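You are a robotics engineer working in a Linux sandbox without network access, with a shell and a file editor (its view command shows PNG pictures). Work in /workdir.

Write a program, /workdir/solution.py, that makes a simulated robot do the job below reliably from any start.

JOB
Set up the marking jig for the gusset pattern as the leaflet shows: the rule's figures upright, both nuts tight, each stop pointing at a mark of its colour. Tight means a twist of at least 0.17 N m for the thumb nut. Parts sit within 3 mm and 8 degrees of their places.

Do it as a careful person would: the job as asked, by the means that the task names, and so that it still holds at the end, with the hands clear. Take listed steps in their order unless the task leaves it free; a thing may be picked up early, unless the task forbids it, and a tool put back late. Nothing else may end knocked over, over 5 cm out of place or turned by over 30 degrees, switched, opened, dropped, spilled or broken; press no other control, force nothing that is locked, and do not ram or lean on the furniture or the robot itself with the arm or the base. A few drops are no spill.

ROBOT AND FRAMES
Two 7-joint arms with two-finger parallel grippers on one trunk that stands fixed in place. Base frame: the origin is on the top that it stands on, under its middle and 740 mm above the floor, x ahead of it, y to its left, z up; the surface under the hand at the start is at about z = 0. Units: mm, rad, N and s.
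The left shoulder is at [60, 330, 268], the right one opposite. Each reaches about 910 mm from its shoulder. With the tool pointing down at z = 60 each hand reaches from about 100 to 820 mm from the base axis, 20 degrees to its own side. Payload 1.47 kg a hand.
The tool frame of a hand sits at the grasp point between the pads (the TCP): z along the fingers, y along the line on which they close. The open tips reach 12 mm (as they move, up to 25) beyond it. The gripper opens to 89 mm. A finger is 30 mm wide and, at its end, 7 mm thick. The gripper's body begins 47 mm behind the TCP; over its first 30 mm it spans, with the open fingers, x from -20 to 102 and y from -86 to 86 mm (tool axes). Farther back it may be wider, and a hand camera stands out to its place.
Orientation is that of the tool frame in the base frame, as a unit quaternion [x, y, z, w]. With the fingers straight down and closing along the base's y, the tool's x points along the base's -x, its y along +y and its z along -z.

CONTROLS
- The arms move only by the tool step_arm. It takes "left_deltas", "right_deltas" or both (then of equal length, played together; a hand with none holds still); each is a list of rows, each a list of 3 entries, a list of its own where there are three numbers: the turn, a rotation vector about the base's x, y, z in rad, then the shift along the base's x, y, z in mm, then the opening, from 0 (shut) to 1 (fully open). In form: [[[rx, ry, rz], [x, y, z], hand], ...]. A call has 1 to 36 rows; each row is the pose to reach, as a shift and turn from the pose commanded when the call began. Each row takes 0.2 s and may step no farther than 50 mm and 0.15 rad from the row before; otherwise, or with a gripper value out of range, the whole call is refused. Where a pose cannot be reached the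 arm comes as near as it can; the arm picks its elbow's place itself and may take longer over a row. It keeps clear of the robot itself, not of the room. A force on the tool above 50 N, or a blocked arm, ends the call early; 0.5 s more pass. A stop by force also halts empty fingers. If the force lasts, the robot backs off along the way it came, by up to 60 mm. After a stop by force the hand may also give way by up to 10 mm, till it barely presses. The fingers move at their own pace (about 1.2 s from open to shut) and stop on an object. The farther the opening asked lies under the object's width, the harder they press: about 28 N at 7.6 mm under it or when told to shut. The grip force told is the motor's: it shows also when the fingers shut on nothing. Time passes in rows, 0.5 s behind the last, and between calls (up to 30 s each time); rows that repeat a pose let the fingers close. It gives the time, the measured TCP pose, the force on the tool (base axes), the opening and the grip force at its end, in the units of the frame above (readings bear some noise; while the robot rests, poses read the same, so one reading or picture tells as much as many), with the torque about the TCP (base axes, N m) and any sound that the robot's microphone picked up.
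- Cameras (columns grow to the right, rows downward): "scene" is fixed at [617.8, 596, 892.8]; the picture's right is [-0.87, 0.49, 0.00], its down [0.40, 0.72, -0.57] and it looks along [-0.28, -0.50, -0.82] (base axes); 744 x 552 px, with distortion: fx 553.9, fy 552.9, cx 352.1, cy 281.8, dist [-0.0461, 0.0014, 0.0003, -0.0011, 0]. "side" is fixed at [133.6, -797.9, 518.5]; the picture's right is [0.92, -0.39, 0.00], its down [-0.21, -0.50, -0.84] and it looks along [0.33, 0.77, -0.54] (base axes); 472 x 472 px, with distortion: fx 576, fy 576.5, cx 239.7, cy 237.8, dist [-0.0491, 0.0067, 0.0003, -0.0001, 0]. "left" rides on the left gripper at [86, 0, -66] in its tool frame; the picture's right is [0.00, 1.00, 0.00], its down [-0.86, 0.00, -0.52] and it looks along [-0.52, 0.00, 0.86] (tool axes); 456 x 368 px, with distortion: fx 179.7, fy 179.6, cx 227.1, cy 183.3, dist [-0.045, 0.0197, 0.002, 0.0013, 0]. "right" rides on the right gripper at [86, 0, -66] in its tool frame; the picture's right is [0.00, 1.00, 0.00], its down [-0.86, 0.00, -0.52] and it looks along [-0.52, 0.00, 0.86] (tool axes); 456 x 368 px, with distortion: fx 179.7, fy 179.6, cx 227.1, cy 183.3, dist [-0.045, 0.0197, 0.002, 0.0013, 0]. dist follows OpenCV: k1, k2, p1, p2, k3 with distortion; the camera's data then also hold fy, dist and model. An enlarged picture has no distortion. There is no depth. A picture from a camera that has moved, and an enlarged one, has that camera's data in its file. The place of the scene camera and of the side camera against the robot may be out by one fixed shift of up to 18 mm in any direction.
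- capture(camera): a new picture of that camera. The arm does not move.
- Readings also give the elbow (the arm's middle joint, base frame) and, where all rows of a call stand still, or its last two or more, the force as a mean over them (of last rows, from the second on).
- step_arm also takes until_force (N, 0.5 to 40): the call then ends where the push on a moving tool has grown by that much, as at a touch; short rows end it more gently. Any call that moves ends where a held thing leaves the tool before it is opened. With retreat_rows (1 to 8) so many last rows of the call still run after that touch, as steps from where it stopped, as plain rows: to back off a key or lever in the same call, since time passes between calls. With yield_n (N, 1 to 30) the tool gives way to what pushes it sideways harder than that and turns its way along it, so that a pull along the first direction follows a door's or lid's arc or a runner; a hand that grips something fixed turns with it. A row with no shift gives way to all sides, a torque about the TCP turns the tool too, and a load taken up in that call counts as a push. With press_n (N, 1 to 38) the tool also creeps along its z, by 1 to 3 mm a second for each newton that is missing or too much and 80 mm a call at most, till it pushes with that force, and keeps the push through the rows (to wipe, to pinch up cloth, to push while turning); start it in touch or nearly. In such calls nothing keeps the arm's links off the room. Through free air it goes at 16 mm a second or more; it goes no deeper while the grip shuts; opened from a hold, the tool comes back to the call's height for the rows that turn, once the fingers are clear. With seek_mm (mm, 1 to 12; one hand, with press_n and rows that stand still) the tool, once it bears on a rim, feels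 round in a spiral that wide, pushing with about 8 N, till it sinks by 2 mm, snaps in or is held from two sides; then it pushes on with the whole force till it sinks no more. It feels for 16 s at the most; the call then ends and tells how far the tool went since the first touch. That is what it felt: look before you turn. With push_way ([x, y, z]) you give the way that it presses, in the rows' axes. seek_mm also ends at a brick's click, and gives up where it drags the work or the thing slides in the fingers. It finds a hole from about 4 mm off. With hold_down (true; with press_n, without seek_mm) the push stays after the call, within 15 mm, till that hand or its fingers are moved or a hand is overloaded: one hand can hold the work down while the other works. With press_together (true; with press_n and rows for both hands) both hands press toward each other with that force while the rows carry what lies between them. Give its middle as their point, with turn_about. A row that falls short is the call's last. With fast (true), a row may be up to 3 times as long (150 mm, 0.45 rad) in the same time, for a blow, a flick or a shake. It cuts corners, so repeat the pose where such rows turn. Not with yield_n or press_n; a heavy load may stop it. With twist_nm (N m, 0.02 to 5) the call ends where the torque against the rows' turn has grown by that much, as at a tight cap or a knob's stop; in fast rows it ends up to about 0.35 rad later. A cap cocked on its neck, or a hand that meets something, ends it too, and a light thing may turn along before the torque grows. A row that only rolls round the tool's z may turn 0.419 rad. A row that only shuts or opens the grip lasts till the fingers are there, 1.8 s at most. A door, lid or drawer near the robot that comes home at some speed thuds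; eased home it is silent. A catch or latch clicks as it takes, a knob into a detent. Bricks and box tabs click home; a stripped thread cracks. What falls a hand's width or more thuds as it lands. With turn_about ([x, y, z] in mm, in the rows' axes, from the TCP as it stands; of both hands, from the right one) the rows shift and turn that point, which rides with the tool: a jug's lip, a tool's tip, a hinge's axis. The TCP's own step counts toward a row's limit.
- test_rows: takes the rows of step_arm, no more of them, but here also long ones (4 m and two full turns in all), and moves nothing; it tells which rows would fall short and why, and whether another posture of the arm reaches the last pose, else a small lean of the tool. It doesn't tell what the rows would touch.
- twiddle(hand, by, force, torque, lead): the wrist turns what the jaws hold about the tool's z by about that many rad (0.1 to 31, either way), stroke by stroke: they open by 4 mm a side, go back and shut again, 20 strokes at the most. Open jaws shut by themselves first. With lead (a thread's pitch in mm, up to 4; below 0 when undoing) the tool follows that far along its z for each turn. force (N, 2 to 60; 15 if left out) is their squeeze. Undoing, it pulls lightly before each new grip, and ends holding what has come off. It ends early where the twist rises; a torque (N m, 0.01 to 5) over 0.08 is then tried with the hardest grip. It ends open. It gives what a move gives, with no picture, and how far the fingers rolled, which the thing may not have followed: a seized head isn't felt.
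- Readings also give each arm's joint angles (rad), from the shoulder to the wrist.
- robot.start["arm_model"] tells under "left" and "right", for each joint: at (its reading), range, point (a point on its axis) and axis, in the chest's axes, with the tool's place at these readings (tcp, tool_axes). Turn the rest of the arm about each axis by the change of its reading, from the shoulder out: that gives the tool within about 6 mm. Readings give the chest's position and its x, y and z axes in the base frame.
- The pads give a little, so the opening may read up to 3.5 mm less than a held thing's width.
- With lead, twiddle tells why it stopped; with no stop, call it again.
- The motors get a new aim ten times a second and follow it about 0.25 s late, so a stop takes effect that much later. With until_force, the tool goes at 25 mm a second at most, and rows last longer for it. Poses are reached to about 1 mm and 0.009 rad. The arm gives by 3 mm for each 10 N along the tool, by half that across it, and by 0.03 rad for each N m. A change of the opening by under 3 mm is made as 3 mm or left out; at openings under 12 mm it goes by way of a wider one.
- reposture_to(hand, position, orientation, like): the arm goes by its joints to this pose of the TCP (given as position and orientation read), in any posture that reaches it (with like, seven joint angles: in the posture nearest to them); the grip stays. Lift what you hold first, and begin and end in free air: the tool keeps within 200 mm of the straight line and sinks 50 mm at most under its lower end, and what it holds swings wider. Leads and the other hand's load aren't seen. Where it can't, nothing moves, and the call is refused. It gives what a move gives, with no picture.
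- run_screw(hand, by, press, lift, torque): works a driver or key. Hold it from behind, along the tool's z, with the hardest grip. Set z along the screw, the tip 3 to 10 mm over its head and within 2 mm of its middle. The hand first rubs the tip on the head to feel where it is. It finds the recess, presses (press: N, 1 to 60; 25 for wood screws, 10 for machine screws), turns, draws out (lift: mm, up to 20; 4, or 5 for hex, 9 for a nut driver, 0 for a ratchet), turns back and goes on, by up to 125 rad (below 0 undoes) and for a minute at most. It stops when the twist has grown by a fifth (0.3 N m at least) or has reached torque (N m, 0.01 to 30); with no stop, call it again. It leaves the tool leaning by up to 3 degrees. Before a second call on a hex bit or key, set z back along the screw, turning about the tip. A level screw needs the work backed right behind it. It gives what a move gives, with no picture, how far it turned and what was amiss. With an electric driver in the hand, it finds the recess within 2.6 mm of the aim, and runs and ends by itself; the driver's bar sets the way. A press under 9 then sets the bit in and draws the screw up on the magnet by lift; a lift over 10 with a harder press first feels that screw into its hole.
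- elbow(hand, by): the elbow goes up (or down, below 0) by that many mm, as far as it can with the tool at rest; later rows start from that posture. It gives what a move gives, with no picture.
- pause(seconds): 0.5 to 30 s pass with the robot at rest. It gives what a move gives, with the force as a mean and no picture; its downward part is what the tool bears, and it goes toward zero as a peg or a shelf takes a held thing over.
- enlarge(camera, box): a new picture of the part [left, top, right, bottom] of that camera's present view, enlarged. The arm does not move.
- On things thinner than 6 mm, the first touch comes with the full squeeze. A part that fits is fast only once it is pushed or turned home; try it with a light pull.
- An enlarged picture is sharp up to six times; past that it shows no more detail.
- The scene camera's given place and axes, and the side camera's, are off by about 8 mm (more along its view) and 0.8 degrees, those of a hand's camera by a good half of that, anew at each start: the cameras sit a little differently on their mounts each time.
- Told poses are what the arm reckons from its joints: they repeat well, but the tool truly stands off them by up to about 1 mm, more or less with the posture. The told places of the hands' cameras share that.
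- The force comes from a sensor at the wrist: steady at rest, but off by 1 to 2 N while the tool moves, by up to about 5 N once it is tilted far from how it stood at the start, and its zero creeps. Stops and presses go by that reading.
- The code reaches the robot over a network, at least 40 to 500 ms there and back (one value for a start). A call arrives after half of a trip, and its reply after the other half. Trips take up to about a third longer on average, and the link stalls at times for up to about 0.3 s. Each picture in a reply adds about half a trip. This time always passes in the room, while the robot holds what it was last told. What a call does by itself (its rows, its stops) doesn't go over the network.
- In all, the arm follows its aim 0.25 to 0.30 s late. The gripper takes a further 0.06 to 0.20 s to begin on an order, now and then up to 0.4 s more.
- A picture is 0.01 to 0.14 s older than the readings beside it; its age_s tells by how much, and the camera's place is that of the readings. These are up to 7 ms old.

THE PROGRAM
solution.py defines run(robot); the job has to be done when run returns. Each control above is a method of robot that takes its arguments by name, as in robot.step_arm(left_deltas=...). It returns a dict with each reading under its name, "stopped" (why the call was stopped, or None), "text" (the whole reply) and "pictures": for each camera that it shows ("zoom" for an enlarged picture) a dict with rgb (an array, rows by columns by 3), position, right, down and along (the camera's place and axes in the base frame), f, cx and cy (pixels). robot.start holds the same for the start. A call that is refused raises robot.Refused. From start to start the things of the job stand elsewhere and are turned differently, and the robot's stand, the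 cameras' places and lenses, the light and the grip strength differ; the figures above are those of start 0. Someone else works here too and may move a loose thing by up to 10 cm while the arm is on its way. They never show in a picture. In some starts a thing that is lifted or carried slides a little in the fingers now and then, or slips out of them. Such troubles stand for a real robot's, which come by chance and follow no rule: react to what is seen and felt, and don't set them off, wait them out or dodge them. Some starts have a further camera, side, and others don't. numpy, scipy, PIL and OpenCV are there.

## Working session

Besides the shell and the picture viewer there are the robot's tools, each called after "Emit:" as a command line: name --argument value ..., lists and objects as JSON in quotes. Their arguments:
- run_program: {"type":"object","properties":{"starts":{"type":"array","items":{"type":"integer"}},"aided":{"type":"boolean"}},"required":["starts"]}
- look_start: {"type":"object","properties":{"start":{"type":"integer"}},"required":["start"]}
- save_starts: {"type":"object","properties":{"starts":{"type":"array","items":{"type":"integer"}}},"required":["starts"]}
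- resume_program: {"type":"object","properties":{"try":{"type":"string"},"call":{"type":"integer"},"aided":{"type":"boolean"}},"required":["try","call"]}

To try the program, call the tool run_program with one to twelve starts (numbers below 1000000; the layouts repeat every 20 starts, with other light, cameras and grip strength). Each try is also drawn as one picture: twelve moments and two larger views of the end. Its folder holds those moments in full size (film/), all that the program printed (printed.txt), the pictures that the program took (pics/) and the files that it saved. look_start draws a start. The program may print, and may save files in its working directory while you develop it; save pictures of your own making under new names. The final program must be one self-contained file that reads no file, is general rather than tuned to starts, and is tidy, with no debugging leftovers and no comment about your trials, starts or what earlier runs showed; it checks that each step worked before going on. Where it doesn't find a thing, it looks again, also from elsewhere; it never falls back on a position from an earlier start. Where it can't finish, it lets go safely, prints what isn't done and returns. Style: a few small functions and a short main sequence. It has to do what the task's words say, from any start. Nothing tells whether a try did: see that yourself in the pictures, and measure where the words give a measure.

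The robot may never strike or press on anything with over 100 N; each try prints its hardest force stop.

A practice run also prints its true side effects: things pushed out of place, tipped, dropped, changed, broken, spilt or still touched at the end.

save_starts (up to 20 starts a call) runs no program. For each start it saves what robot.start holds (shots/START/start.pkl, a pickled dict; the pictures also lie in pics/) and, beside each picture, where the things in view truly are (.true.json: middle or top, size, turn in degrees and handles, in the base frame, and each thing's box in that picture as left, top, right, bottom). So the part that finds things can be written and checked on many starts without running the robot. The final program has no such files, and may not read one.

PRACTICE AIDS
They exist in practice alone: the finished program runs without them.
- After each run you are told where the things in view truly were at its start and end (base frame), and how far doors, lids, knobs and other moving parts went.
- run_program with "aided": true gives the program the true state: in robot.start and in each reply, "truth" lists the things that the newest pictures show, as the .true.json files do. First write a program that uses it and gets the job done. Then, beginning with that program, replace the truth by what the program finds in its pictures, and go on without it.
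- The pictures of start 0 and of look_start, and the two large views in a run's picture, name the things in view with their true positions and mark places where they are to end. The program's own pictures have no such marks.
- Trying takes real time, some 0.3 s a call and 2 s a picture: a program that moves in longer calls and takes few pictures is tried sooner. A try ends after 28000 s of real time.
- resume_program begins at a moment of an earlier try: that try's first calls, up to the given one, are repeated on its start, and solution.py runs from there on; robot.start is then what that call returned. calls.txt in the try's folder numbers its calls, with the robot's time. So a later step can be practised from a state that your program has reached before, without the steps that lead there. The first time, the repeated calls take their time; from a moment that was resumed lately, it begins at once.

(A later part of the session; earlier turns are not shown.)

View /tmp/m.png

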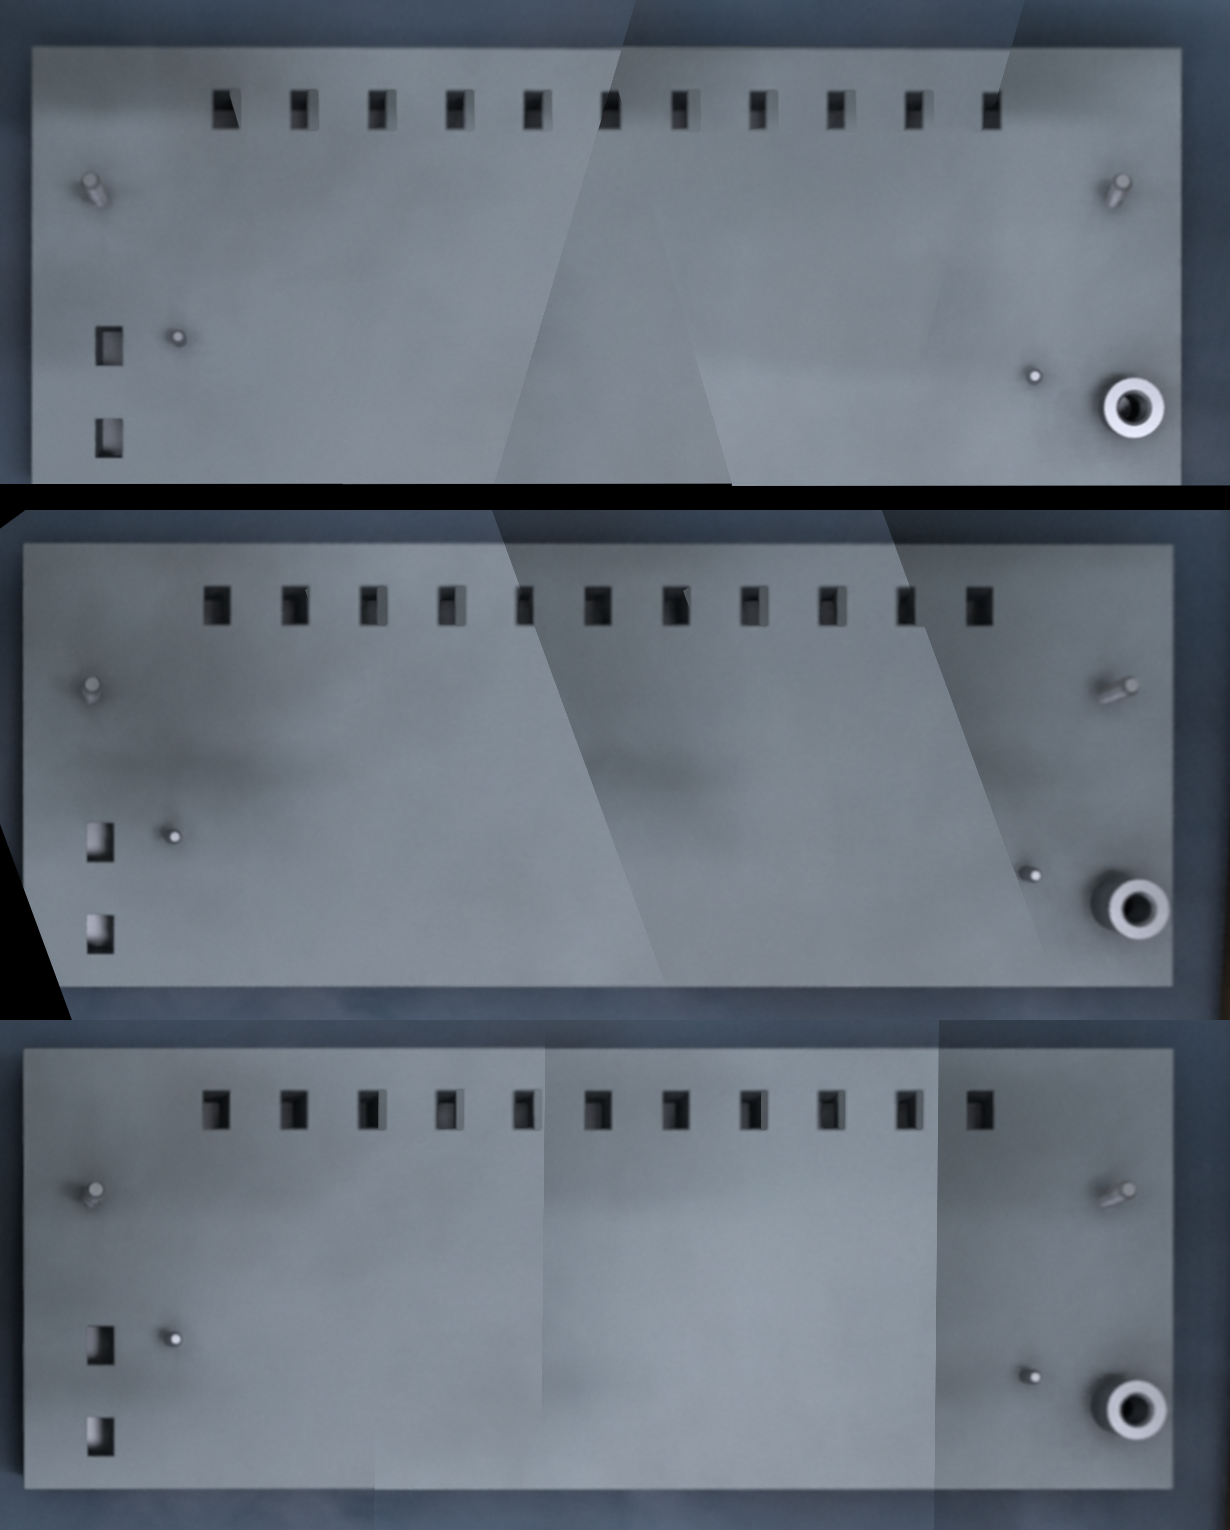

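```bash
mkdir -p /workdir/src; cd /workdir; cat > src/a_geom.py <<'EOF'
"""Set up the gusset marking jig as its leaflet shows."""
import itertools
from dataclasses import dataclass, field

import cv2
import numpy as np
from scipy.spatial import ConvexHull
from scipy.spatial.transform import Rotation

# ---------------------------------------------------------------- poses (4 x 4, mm)

X, Y, Z = np.eye(3)
inv = np.linalg.inv
norm = np.linalg.norm


def pose(shift=(0, 0, 0), turn=(0, 0, 0)):
    T = np.eye(4)
    T[:3, :3] = cv2.Rodrigues(np.array(turn, float))[0]
    T[:3, 3] = shift
    return T


def flat(x, y, z=0.0, yaw=0.0):
    return pose((x, y, z), (0, 0, yaw))


def frame(origin, y_axis, z_axis):
    T = pose(origin)
    T[:3, :3] = np.c_[np.cross(y_axis, z_axis), y_axis, z_axis]
    return T


def apply(T, points):
    return np.asarray(points, float) @ T[:3, :3].T + T[:3, 3]


def shifted(T, shift):
    return pose(shift) @ T


def yaw_of(T):
    return np.arctan2(T[1, 0], T[0, 0])


def turn_between(A, B):
    """Rotation vector, in base axes, that turns A into B."""
    return Rotation.from_matrix(B[:3, :3] @ A[:3, :3].T).as_rotvec()


def gap(A, B):
    """Distance (mm) and angle (degrees) between two poses."""
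    return norm(A[:3, 3] - B[:3, 3]), np.degrees(norm(turn_between(A, B)))


def unit(v):
    return v / (norm(v, axis=-1, keepdims=True) + 1e-12)


# ---------------------------------------------------------------- shapes made of convex solids

class Solid:
    """A convex body: its corners, its face planes and its edges with their two faces."""

    def __init__(self, corners):
        self.corners = np.array(corners, float)
        hull = ConvexHull(self.corners)
        self.planes = np.unique(hull.equations.round(4), axis=0)
        self.triangles = self.corners[hull.simplices]
        self.edges = []
        for i, neighbours in enumerate(hull.neighbors):
            for k, j in enumerate(neighbours):
                normals = hull.equations[[i, j], :3]
                if j > i and normals[0] @ normals[1] < 0.9999:
                    self.edges.append((*np.delete(self.triangles[i], k, 0), *normals))
        self.centre = (self.corners.min(0) + self.corners.max(0)) / 2
        self.radius = norm(self.corners - self.centre, axis=1).max()

    def distance(self, points):
        """Negative inside; outside it is never more than the true distance."""
        return (points @ self.planes[:, :3].T + self.planes[:, 3]).max(1)

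    def hides(self, eye, points):
        at_eye = self.planes[:, :3] @ eye + self.planes[:, 3] + 0.2
        at_end = points @ self.planes[:, :3].T + self.planes[:, 3] + 0.2
        cross = at_eye / (at_eye - at_end + 1e-12)
        enter = np.where(at_eye > 0, np.where(at_end < 0, cross, 2), 0).max(1)
        leave = np.where((at_eye <= 0) & (at_end > 0), cross, 1).min(1)
        return enter < leave


def box(xs, ys, zs):
    return Solid(list(itertools.product(xs, ys, zs)))


def circle(x, y, z, radius, n=24):
    a = np.arange(n) * 2 * np.pi / n
    return np.c_[x + radius * np.cos(a), y + radius * np.sin(a), np.full(n, z)]


def rectangle(x, y, z, half_x, half_y):
    return np.array([[x + i * half_x, y + j * half_y, z] for i, j in ((-1, -1), (1, -1), (1, 1), (-1, 1))])


def turned(profile, x=0, y=0, n=24):
    """A round solid from (radius, height) pairs."""
    return Solid(np.vstack([circle(x, y, z, r, n) for r, z in profile]))


def along(a, b, spacing):
    n = max(1, round(norm(b - a) / spacing))
    return a + np.outer((np.arange(n) + 0.5) / n, b - a)


class Shape:
    """Solids, and closed outlines drawn on them, sampled along their edges and over their skin."""

    def __init__(self, solids, outlines=(), spacing=1.5, downward=()):
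        self.solids = solids
        self.corners = np.vstack([s.corners for s in solids])
        self.centre = (self.corners.min(0) + self.corners.max(0)) / 2
        self.radius = norm(self.corners - self.centre, axis=1).max()
        edges = [e for s in solids for e in s.edges]
        for loops, normal in ((outlines, Z), (downward, -Z)):
            edges += [(a, b, normal, normal) for loop in loops for a, b in zip(loop, np.roll(loop, -1, 0))]
        samples = np.array([[p, unit(b - a), n0, n1] for a, b, n0, n1 in edges
                            for p in along(a, b, max(spacing, norm(b - a) / 40))])
        self.points, self.tangents, self.normals = samples[:, 0], samples[:, 1], samples[:, 2:]
        bend = (samples[:, 2] * samples[:, 3]).sum(1)
        self.sharp = (bend < 0.85) | (bend > 0.9999)

    def distance(self, points):
        return np.min([s.distance(points) for s in self.solids], 0)

    def hides(self, eye, points):
        hidden = np.zeros(len(points), bool)
        rays = unit(points - eye)
        for s in self.solids:
            near = np.flatnonzero(norm(np.cross(rays, s.centre - eye), axis=1) < s.radius)
            if len(near):
                hidden[near] |= s.hides(eye, points[near])
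        return hidden

    def visible(self, eye):
        """Indices of the edge samples that show from the eye, and which of them are silhouette."""
        facing = np.einsum('nkj,nj->nk', self.normals, unit(eye - self.points)) > 0.02
        rim = facing[:, 0] != facing[:, 1]
        seen = np.flatnonzero(rim | (facing.all(1) & self.sharp))
        seen = seen[~self.hides(eye, self.points[seen])]
        return seen, rim[seen]
EOF
cat > /tmp/cal.py <<'EOF'
import sys; sys.path.insert(0,'/workdir/src')
from a_geom import *
import pickle
from scipy.optimize import least_squares
def camT(p):
    C=np.eye(4); R=np.c_[p['right'],p['down'],p['along']]; u,_,v=np.linalg.svd(R); C[:3,:3]=u@v; C[:3,3]=p['position']; return C
def proj(p,C,P):
    q=apply(inv(C),P); return np.c_[p['cx']+p['f']*q[:,0]/q[:,2],p['cy']+p['f']*q[:,1]/q[:,2]]
def measure(p,C,P,Tn,r):
    img=p.get('img')
    if img is None: img=p['img']=cv2.GaussianBlur(p['rgb'].astype('f4'),(0,0),0.8)
    uv=proj(p,C,P); t=unit(proj(p,C,P+0.1*Tn)-uv); n=np.c_[-t[:,1],t[:,0]]
    s=np.arange(-r-1,r+1.01,0.5)
    g=uv[:,None]+s[None,:,None]*n[:,None]
    pr=sum(cv2.remap(img,(g[...,0]+k*t[:,None,0]).astype('f4'),(g[...,1]+k*t[:,None,1]).astype('f4'),cv2.INTER_LINEAR,borderMode=cv2.BORDER_REPLICATE) for k in(-1,0,1))/3
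    d=norm(pr[:,2:]-pr[:,:-2],axis=2); s=s[1:-1]
    pk=(d[:,1:-1]>=d[:,2:])&(d[:,1:-1]>d[:,:-2])
    sc=np.where(pk,np.minimum(d[:,1:-1],12)*np.exp(-.5*(s[1:-1]/(r*.6))**2),0)
    k=sc.argmax(1)+1; i=np.arange(len(k)); a,b,c=d[i,k-1],d[i,k],d[i,k+1]
    off=s[k]+0.25*(a-c)/(a-2*b+c-1e-6)
    H,W=img.shape[:2]
    ok=(sc.max(1)>2.5)&(uv[:,0]>3)&(uv[:,0]<W-4)&(uv[:,1]>3)&(uv[:,1]<H-4)
    return uv+off[:,None]*n,n,ok
def loopsamples(loops,n=5):
    P=[];T=[]
    for lp in loops:
        m=n if len(lp)<=4 else 1
        for a,b in zip(lp,np.roll(lp,-1,0)):
            for f in (np.linspace(.15,.85,m) if m>1 else [0.]): P.append(a+f*(b-a)); T.append(unit(b-a))
    return np.array(P),np.array(T)
def jig(g):
    P,T=loopsamples([rectangle(g['sx']+25.4*k,g['sy'],g['top'],g['hx'],g['hy']) for k in range(-5,6)]+[rectangle(g['fx'],y,g['top'],g['fhx'],g['fhy']) for y in (g['fy0'],g['fy1'])])
    P2,T2=loopsamples([rectangle(0,0,g['top'],g['L'],g['W'])],40)
    P3,T3=loopsamples([circle(g['t0x'],g['t0y'],g['tz'],g['tr']),circle(g['t1x'],g['t1y'],g['tz'],g['tr']),circle(g['p0x'],g['p0y'],g['pz'],g['pr']),circle(g['p1x'],g['p1y'],g['pz'],g['pr']),circle(g['cx'],g['cy'],g['cz'],g['cr']),circle(g['cx'],g['cy'],g['cz'],g['cr2'])])
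    return np.vstack([P,P2,P3]),np.vstack([T,T2,T3])
if __name__=='__main__':
    L=pickle.load(open('/workdir/runs/005_start0/log.pkl','rb'))[:21]
    g=dict(sx=0,sy=52.6,top=16,hx=4.5,hy=6.5,fx=-165,fy0=-25.5,fy1=-56,fhx=4.5,fhy=6.5,L=191,W=73,t0x=-166,t0y=22,t1x=166,t1y=22,tz=35,tr=2,p0x=-141,p0y=-24,p1x=141,p1y=-36,pz=25,pr=1.5,cx=172,cy=-48,cz=28,cr=9.5,cr2=5.5)
    x=np.r_[0,0,0,0,0,0,400,20,-np.pi/2]
    def cams(x): D=pose(x[:3],x[3:6]); J=flat(x[6],x[7],0,x[8]); return [inv(J)@camT(p)@D for p in L]
    N0=13*20+160
    for it,(r,keys,use) in enumerate([(10,[],0),(8,[],0),(6,[],0),(4,['sy','hx','hy','fx','fy0','fy1','fhx','fhy','L','W','sx'],0),(4,['sy','hx','hy','fx','fy0','fy1','fhx','fhy','L','W','sx'],0)]+[(r,[k for k in g if k!='top'],1) for r in (9,7,5,4,3,3)]):
        P,T=jig(g); M=[measure(p,C,P,T,r) for p,C in zip(L,cams(x))]
        for m,p in zip(M,L):
            if not use: m[2][N0:]=False
            if p['tag']=='jig': m[2][N0:]=False
            elif it<2: m[2][:]=False
        def res(y):
            gg=dict(g); gg.update(zip(keys,y[9:])); P,_=jig(gg)
            return np.concatenate([((proj(p,C,P[ok])-q[ok])*n[ok]).sum(1)/p['f']*200 for p,C,(q,n,ok) in zip(L,cams(y),M)])
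        s=least_squares(res,np.r_[x,[g[k] for k in keys]],loss='cauchy',f_scale=r*0.06,x_scale=np.r_[1,1,1,.005,.005,.005,1,1,.005,np.ones(len(keys))])
        x=s.x[:9]; g.update(zip(keys,s.x[9:])); print(it,x.round(4),np.median(abs(s.fun)),len(s.fun))
    print({k:round(float(v),2) for k,v in g.items()})
    pickle.dump(x,open('/tmp/cal_left0.pkl','wb'))
    P,T=jig(g); ims=[]
    for i in (0,1,2,5,6,8,9,12,13,15,19,20):
        im=L[i]['rgb'].copy()
        for u in proj(L[i],cams(x)[i],P): cv2.circle(im,tuple(np.round(u).astype(int).tolist()),0,(255,0,0),-1)
        ims.append(im[:368,:456])
    cv2.imwrite('/tmp/m.png',np.vstack([np.hstack(ims[k:k+4]) for k in (0,4,8)])[...,::-1])
EOF
python3 /tmp/cal.py
```

```text
0 [-9.139000e-01  3.000900e+00  4.104500e+00 -2.000000e-04 -3.500000e-03
 -2.800000e-03  3.997762e+02  2.101720e+01 -1.571900e+00] 0.1981485723015246 1208
1 [-7.812000e-01  3.713400e+00  4.673600e+00  2.200000e-03 -3.500000e-03
 -1.900000e-03  3.999977e+02  2.131930e+01 -1.572000e+00] 0.15099934187323485 1668
2 [-8.328000e-01  3.533600e+00  4.326600e+00  1.400000e-03 -3.500000e-03
 -2.100000e-03  3.999715e+02  2.134710e+01 -1.571900e+00] 0.13521968617508356 2194
3 [-8.25300e-01  1.63170e+00  6.82030e+00 -3.00000e-03 -3.60000e-03
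 -1.30000e-03  3.99872e+02  2.13348e+01 -1.57150e+00] 0.08228823772495522 2199
4 [-8.490000e-01  1.587100e+00  6.845400e+00 -3.200000e-03 -3.600000e-03
 -1.300000e-03  3.998669e+02  2.132610e+01 -1.571500e+00] 0.08578834003971826 2185
5 [-8.316000e-01  1.582200e+00  6.851000e+00 -3.200000e-03 -3.600000e-03
 -1.200000e-03  3.998768e+02  2.134090e+01 -1.571500e+00] 0.10011043845375556 2653
6 [-8.367000e-01  1.577500e+00  6.839200e+00 -3.200000e-03 -3.600000e-03
 -1.300000e-03  3.998775e+02  2.133900e+01 -1.571500e+00] 0.10068519884012427 2663
7 [-9.035000e-01  1.579700e+00  6.834000e+00 -3.200000e-03 -3.400000e-03
 -1.200000e-03  3.998651e+02  2.132110e+01 -1.571500e+00] 0.0959689384867966 2652
8 [-9.639000e-01  1.584500e+00  6.841200e+00 -3.200000e-03 -3.200000e-03
 -1.100000e-03  3.998567e+02  2.130850e+01 -1.571500e+00] 0.08888342884337928 2641
9 [-9.892000e-01  1.582300e+00  6.834300e+00 -3.200000e-03 -3.200000e-03
 -1.000000e-03  3.998462e+02  2.129800e+01 -1.571500e+00] 0.0877038542726486 2621
10 [-9.767000e-01  1.610900e+00  6.832200e+00 -3.100000e-03 -3.200000e-03
 -1.100000e-03  3.998494e+02  2.130410e+01 -1.571500e+00] 0.08581462798389264 2623
{'sx': 0.03, 'sy': 51.86, 'top': 16.0, 'hx': 4.34, 'hy': 6.31, 'fx': -164.84, 'fy0': -25.09, 'fy1': -55.02, 'fhx': 4.44, 'fhy': 6.43, 'L': 190.03, 'W': 72.01, 't0x': -168.05, 't0y': 23.04, 't1x': 168.04, 't1y': 23.06, 'tz': 30.93, 'tr': 1.98, 'p0x': -141.98, 'p0y': -23.02, 'p1x': 142.0, 'p1y': -34.91, 'pz': 24.12, 'pr': 1.34, 'cx': 173.29, 'cy': -48.43, 'cz': 25.3, 'cr': 8.74, 'cr2': 6.04}
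```

View /tmp/m.png

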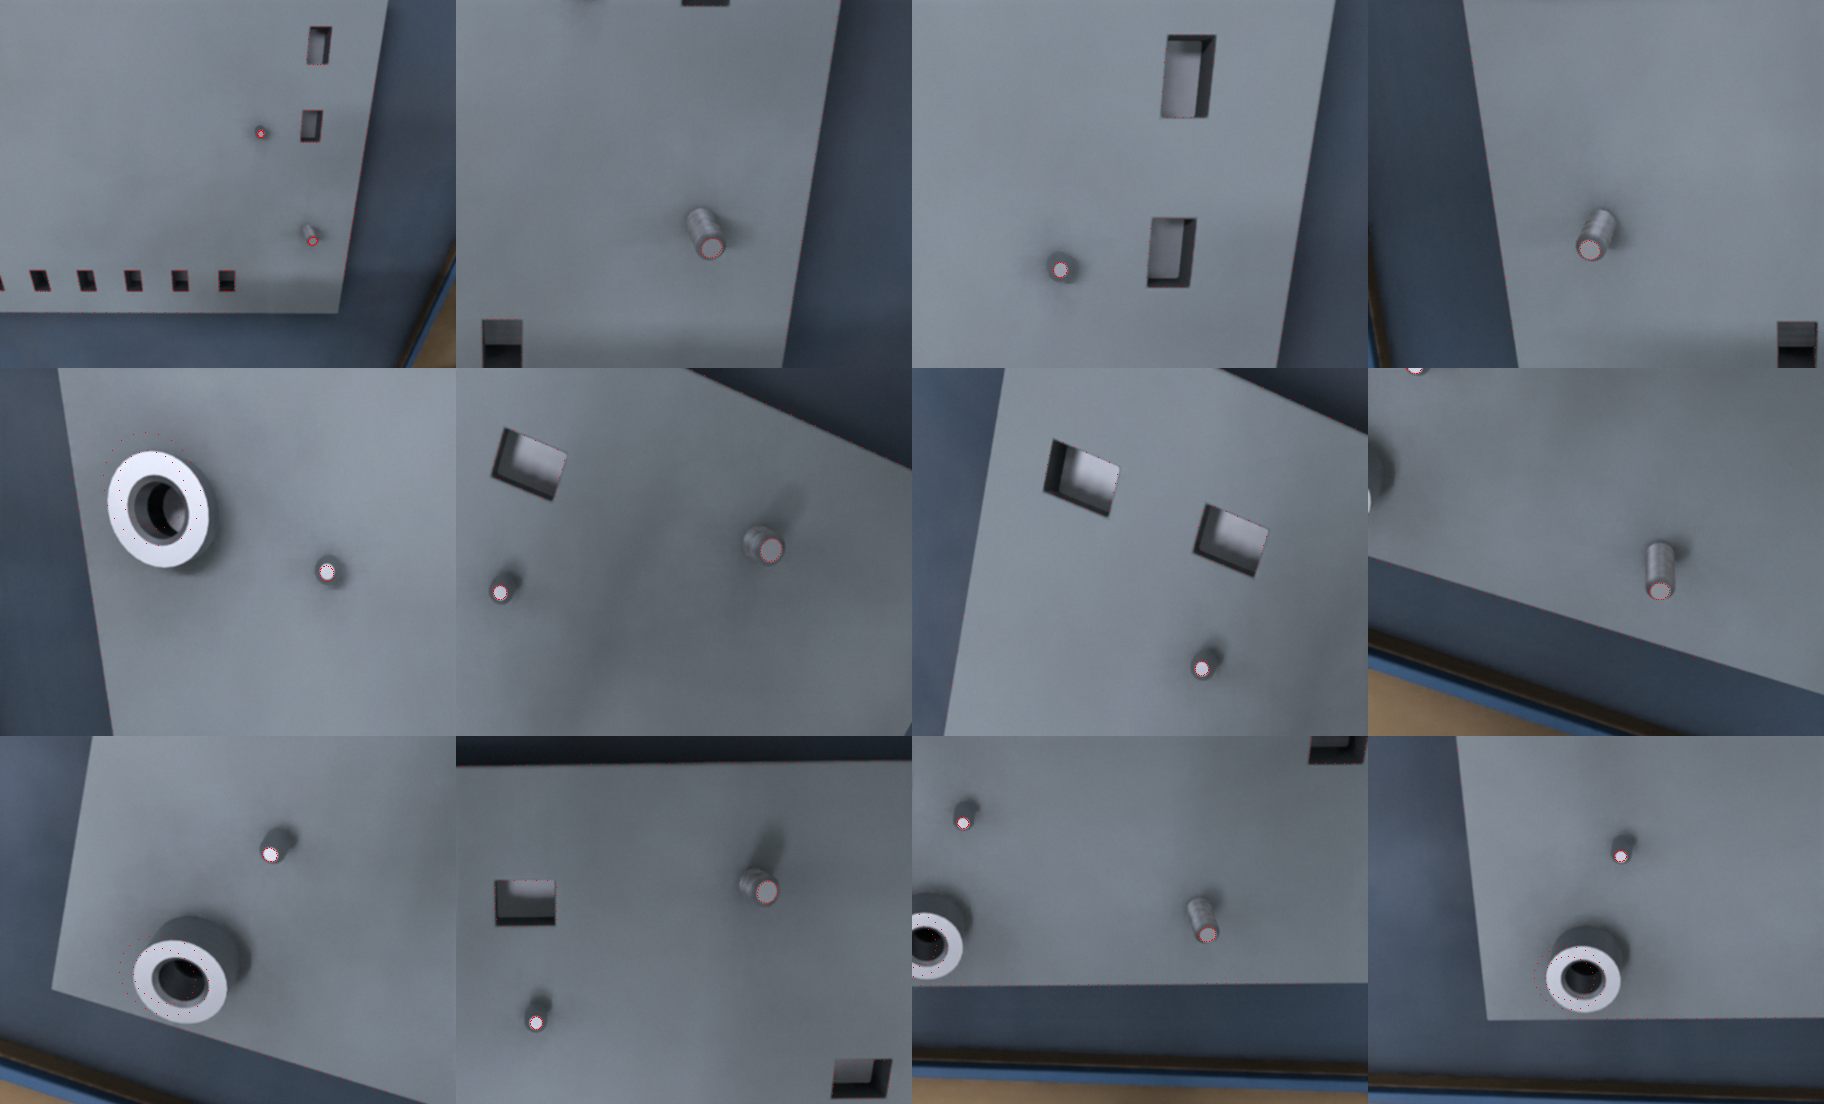

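```bash
cd /workdir; sed -i "s/top=16,/top=20,/; s/tz=35,/tz=35,/; s/pz=25/pz=28/; s/cx=172,cy=-48,cz=28/cx=171,cy=-47,cz=33/; s/t0x=-166,t0y=22,t1x=166,t1y=22/t0x=-168,t0y=23,t1x=168,t1y=23/; s/L=191,W=73/L=190,W=72/; s/sy=52.6/sy=52/;s/p0x=-141,p0y=-24,p1x=141,p1y=-36/p0x=-142,p0y=-23,p1x=142,p1y=-35/" /tmp/cal.py; python3 /tmp/cal.py | tail -3
cat > /tmp/b.py <<'EOF'
import sys; sys.path.insert(0,'/tmp')
from cal import *
L=pickle.load(open('/workdir/runs/005_start0/log.pkl','rb'))
x=pickle.load(open('/tmp/cal_left0.pkl','rb')); D=pose(x[:3],x[3:6])
def ortho(ps,T,x0,x1,y0,y1,s,D=D,grid=10):
    Xg,Yg=np.meshgrid(np.arange(x0,x1,1/s),np.arange(y1,y0,-1/s))
    P=apply(T,np.stack([Xg,Yg,0*Xg],-1).reshape(-1,3)); acc=0;w=0
    for p in ps:
        uv=proj(p,camT(p)@D,P).reshape(*Xg.shape,2).astype('f4')
        m=cv2.remap(np.ones(p['rgb'].shape[:2],'f4'),uv[...,0],uv[...,1],cv2.INTER_LINEAR)
        acc=acc+cv2.remap(p['rgb'].astype('f4'),uv[...,0],uv[...,1],cv2.INTER_LINEAR); w=w+m
    im=(acc/np.maximum(w,1e-3)[...,None]).clip(0,255).astype('u1')
    for a in np.arange(np.ceil(x0/grid)*grid,x1,grid):
        u=int(round((a-x0)*s))
        for b in np.arange(np.ceil(y0/grid)*grid,y1,grid): cv2.circle(im,(u,int(round((y1-b)*s))),1,(0,255,0),-1)
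        if a%(2*grid)==0: cv2.putText(im,str(int(a)),(u-10,12),0,.35,(255,255,0))
    for b in np.arange(np.ceil(y0/grid)*grid,y1,grid): cv2.putText(im,str(int(b)),(0,int((y1-b)*s)+4),0,.35,(255,255,0))
    return im
if __name__=='__main__':
    a=np.radians(-9)
    im=ortho(L[21:37],flat(414,372,24,a),-195,195,-25,25,4.6)
    im2=ortho(L[21:37],flat(425,449,23,a),-195,195,-45,45,4.6)
    im3=ortho(L[21:37],flat(414,372,11,a),-195,195,-100,130,4.6)
    cv2.imwrite('/tmp/m.png',np.vstack([im,im2,im3])[...,::-1])
EOF
python3 /tmp/b.py
```

```text
10 [-2.271700e+00 -5.391000e+00  5.483000e-01 -2.220000e-02 -1.430000e-02
 -2.800000e-03  3.948059e+02  1.759220e+01 -1.571600e+00] 0.1297459369193555 1418
{'sx': 0.33, 'sy': 51.24, 'top': 20.0, 'hx': 4.31, 'hy': 6.35, 'fx': -164.77, 'fy0': -25.69, 'fy1': -55.23, 'fhx': 4.41, 'fhy': 6.41, 'L': 189.62, 'W': 71.75, 't0x': -134.46, 't0y': -46.97, 't1x': 131.62, 't1y': -47.34, 'tz': 202.24, 'tr': 0.15, 'p0x': -780.32, 'p0y': 1798.02, 'p1x': 964.61, 'p1y': 1033.58, 'pz': -11770.81, 'pr': 114.45, 'cx': 171.27, 'cy': -46.15, 'cz': 31.09, 'cr': 9.06, 'cr2': 4.42}
```

View /tmp/m.png

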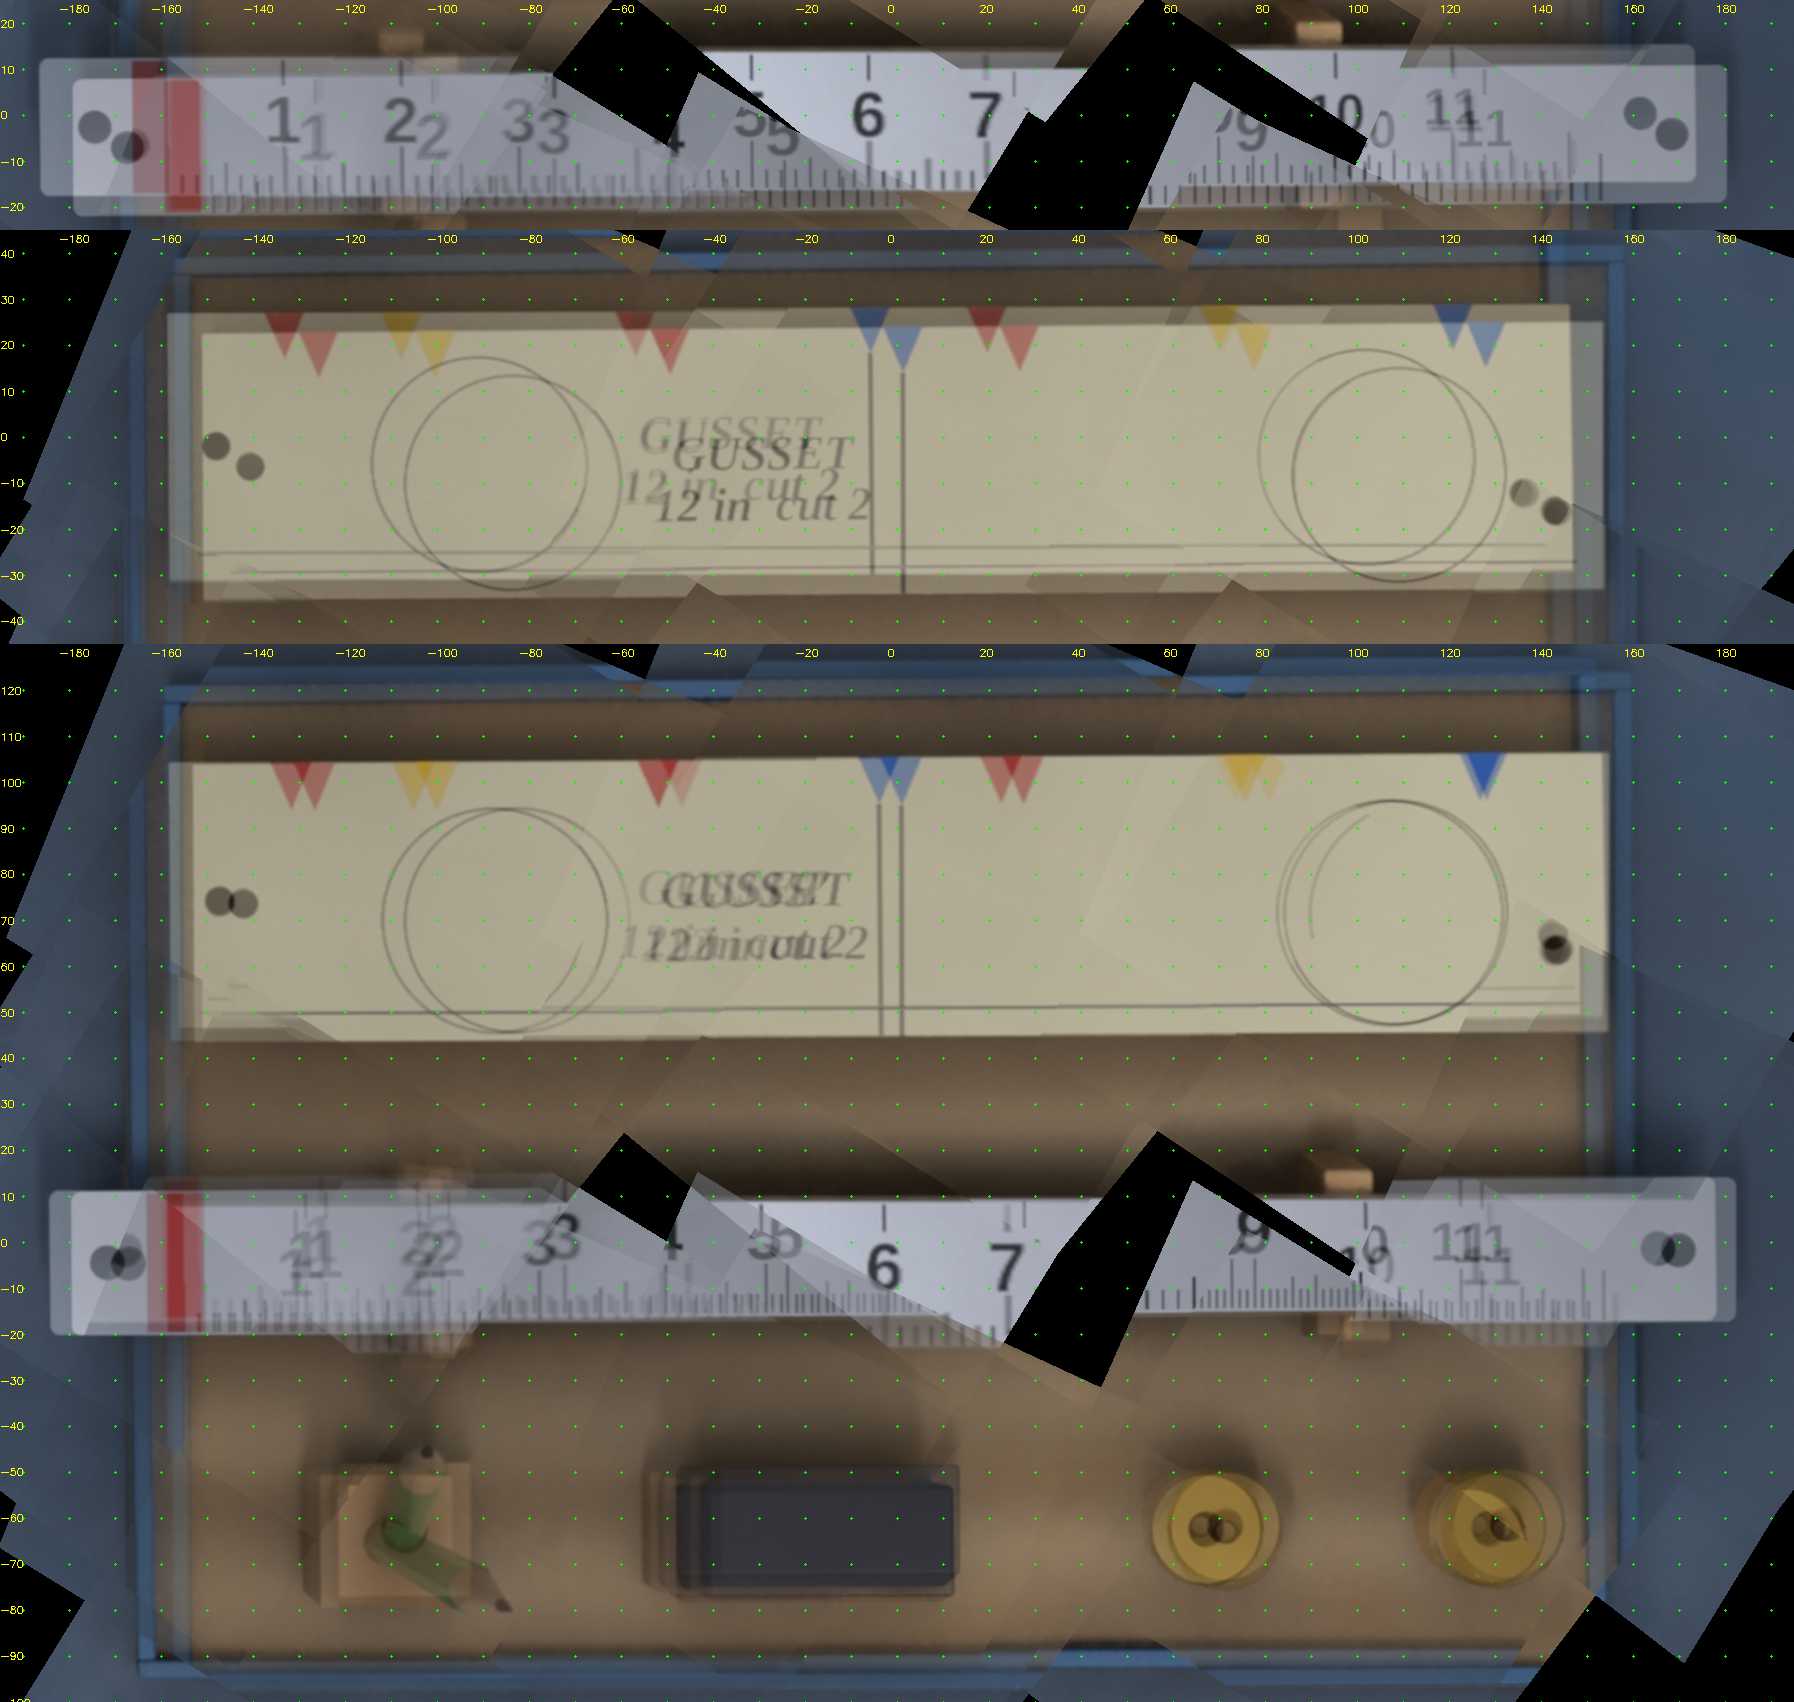

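```bash
cd /workdir; sed -i "s/x=np.r_\[0,0,0,0,0,0,400,20,-np.pi\/2\]/x=np.r_[-0.98,1.61-2.06,6.83-3.43,-.0031,-.0032,-.0011,399.85,21.3,-1.5715]/" /tmp/cal.py; python3 /tmp/cal.py | tail -3; python3 /tmp/b.py
```

```text
10 [-1.047500e+00  3.761600e+00  3.409700e+00 -2.800000e-03 -3.000000e-03
 -1.000000e-03  3.998423e+02  2.128250e+01 -1.571600e+00] 0.08256041721456968 2723
{'sx': 0.04, 'sy': 51.87, 'top': 20.0, 'hx': 4.34, 'hy': 6.31, 'fx': -164.84, 'fy0': -25.09, 'fy1': -55.02, 'fhx': 4.44, 'fhy': 6.43, 'L': 190.03, 'W': 72.02, 't0x': -168.04, 't0y': 23.06, 't1x': 168.05, 't1y': 23.07, 'tz': 34.91, 'tr': 1.98, 'p0x': -141.96, 'p0y': -23.02, 'p1x': 142.02, 'p1y': -34.87, 'pz': 28.09, 'pr': 1.34, 'cx': 172.4, 'cy': -44.93, 'cz': 31.46, 'cr': 9.09, 'cr2': 5.49}
```

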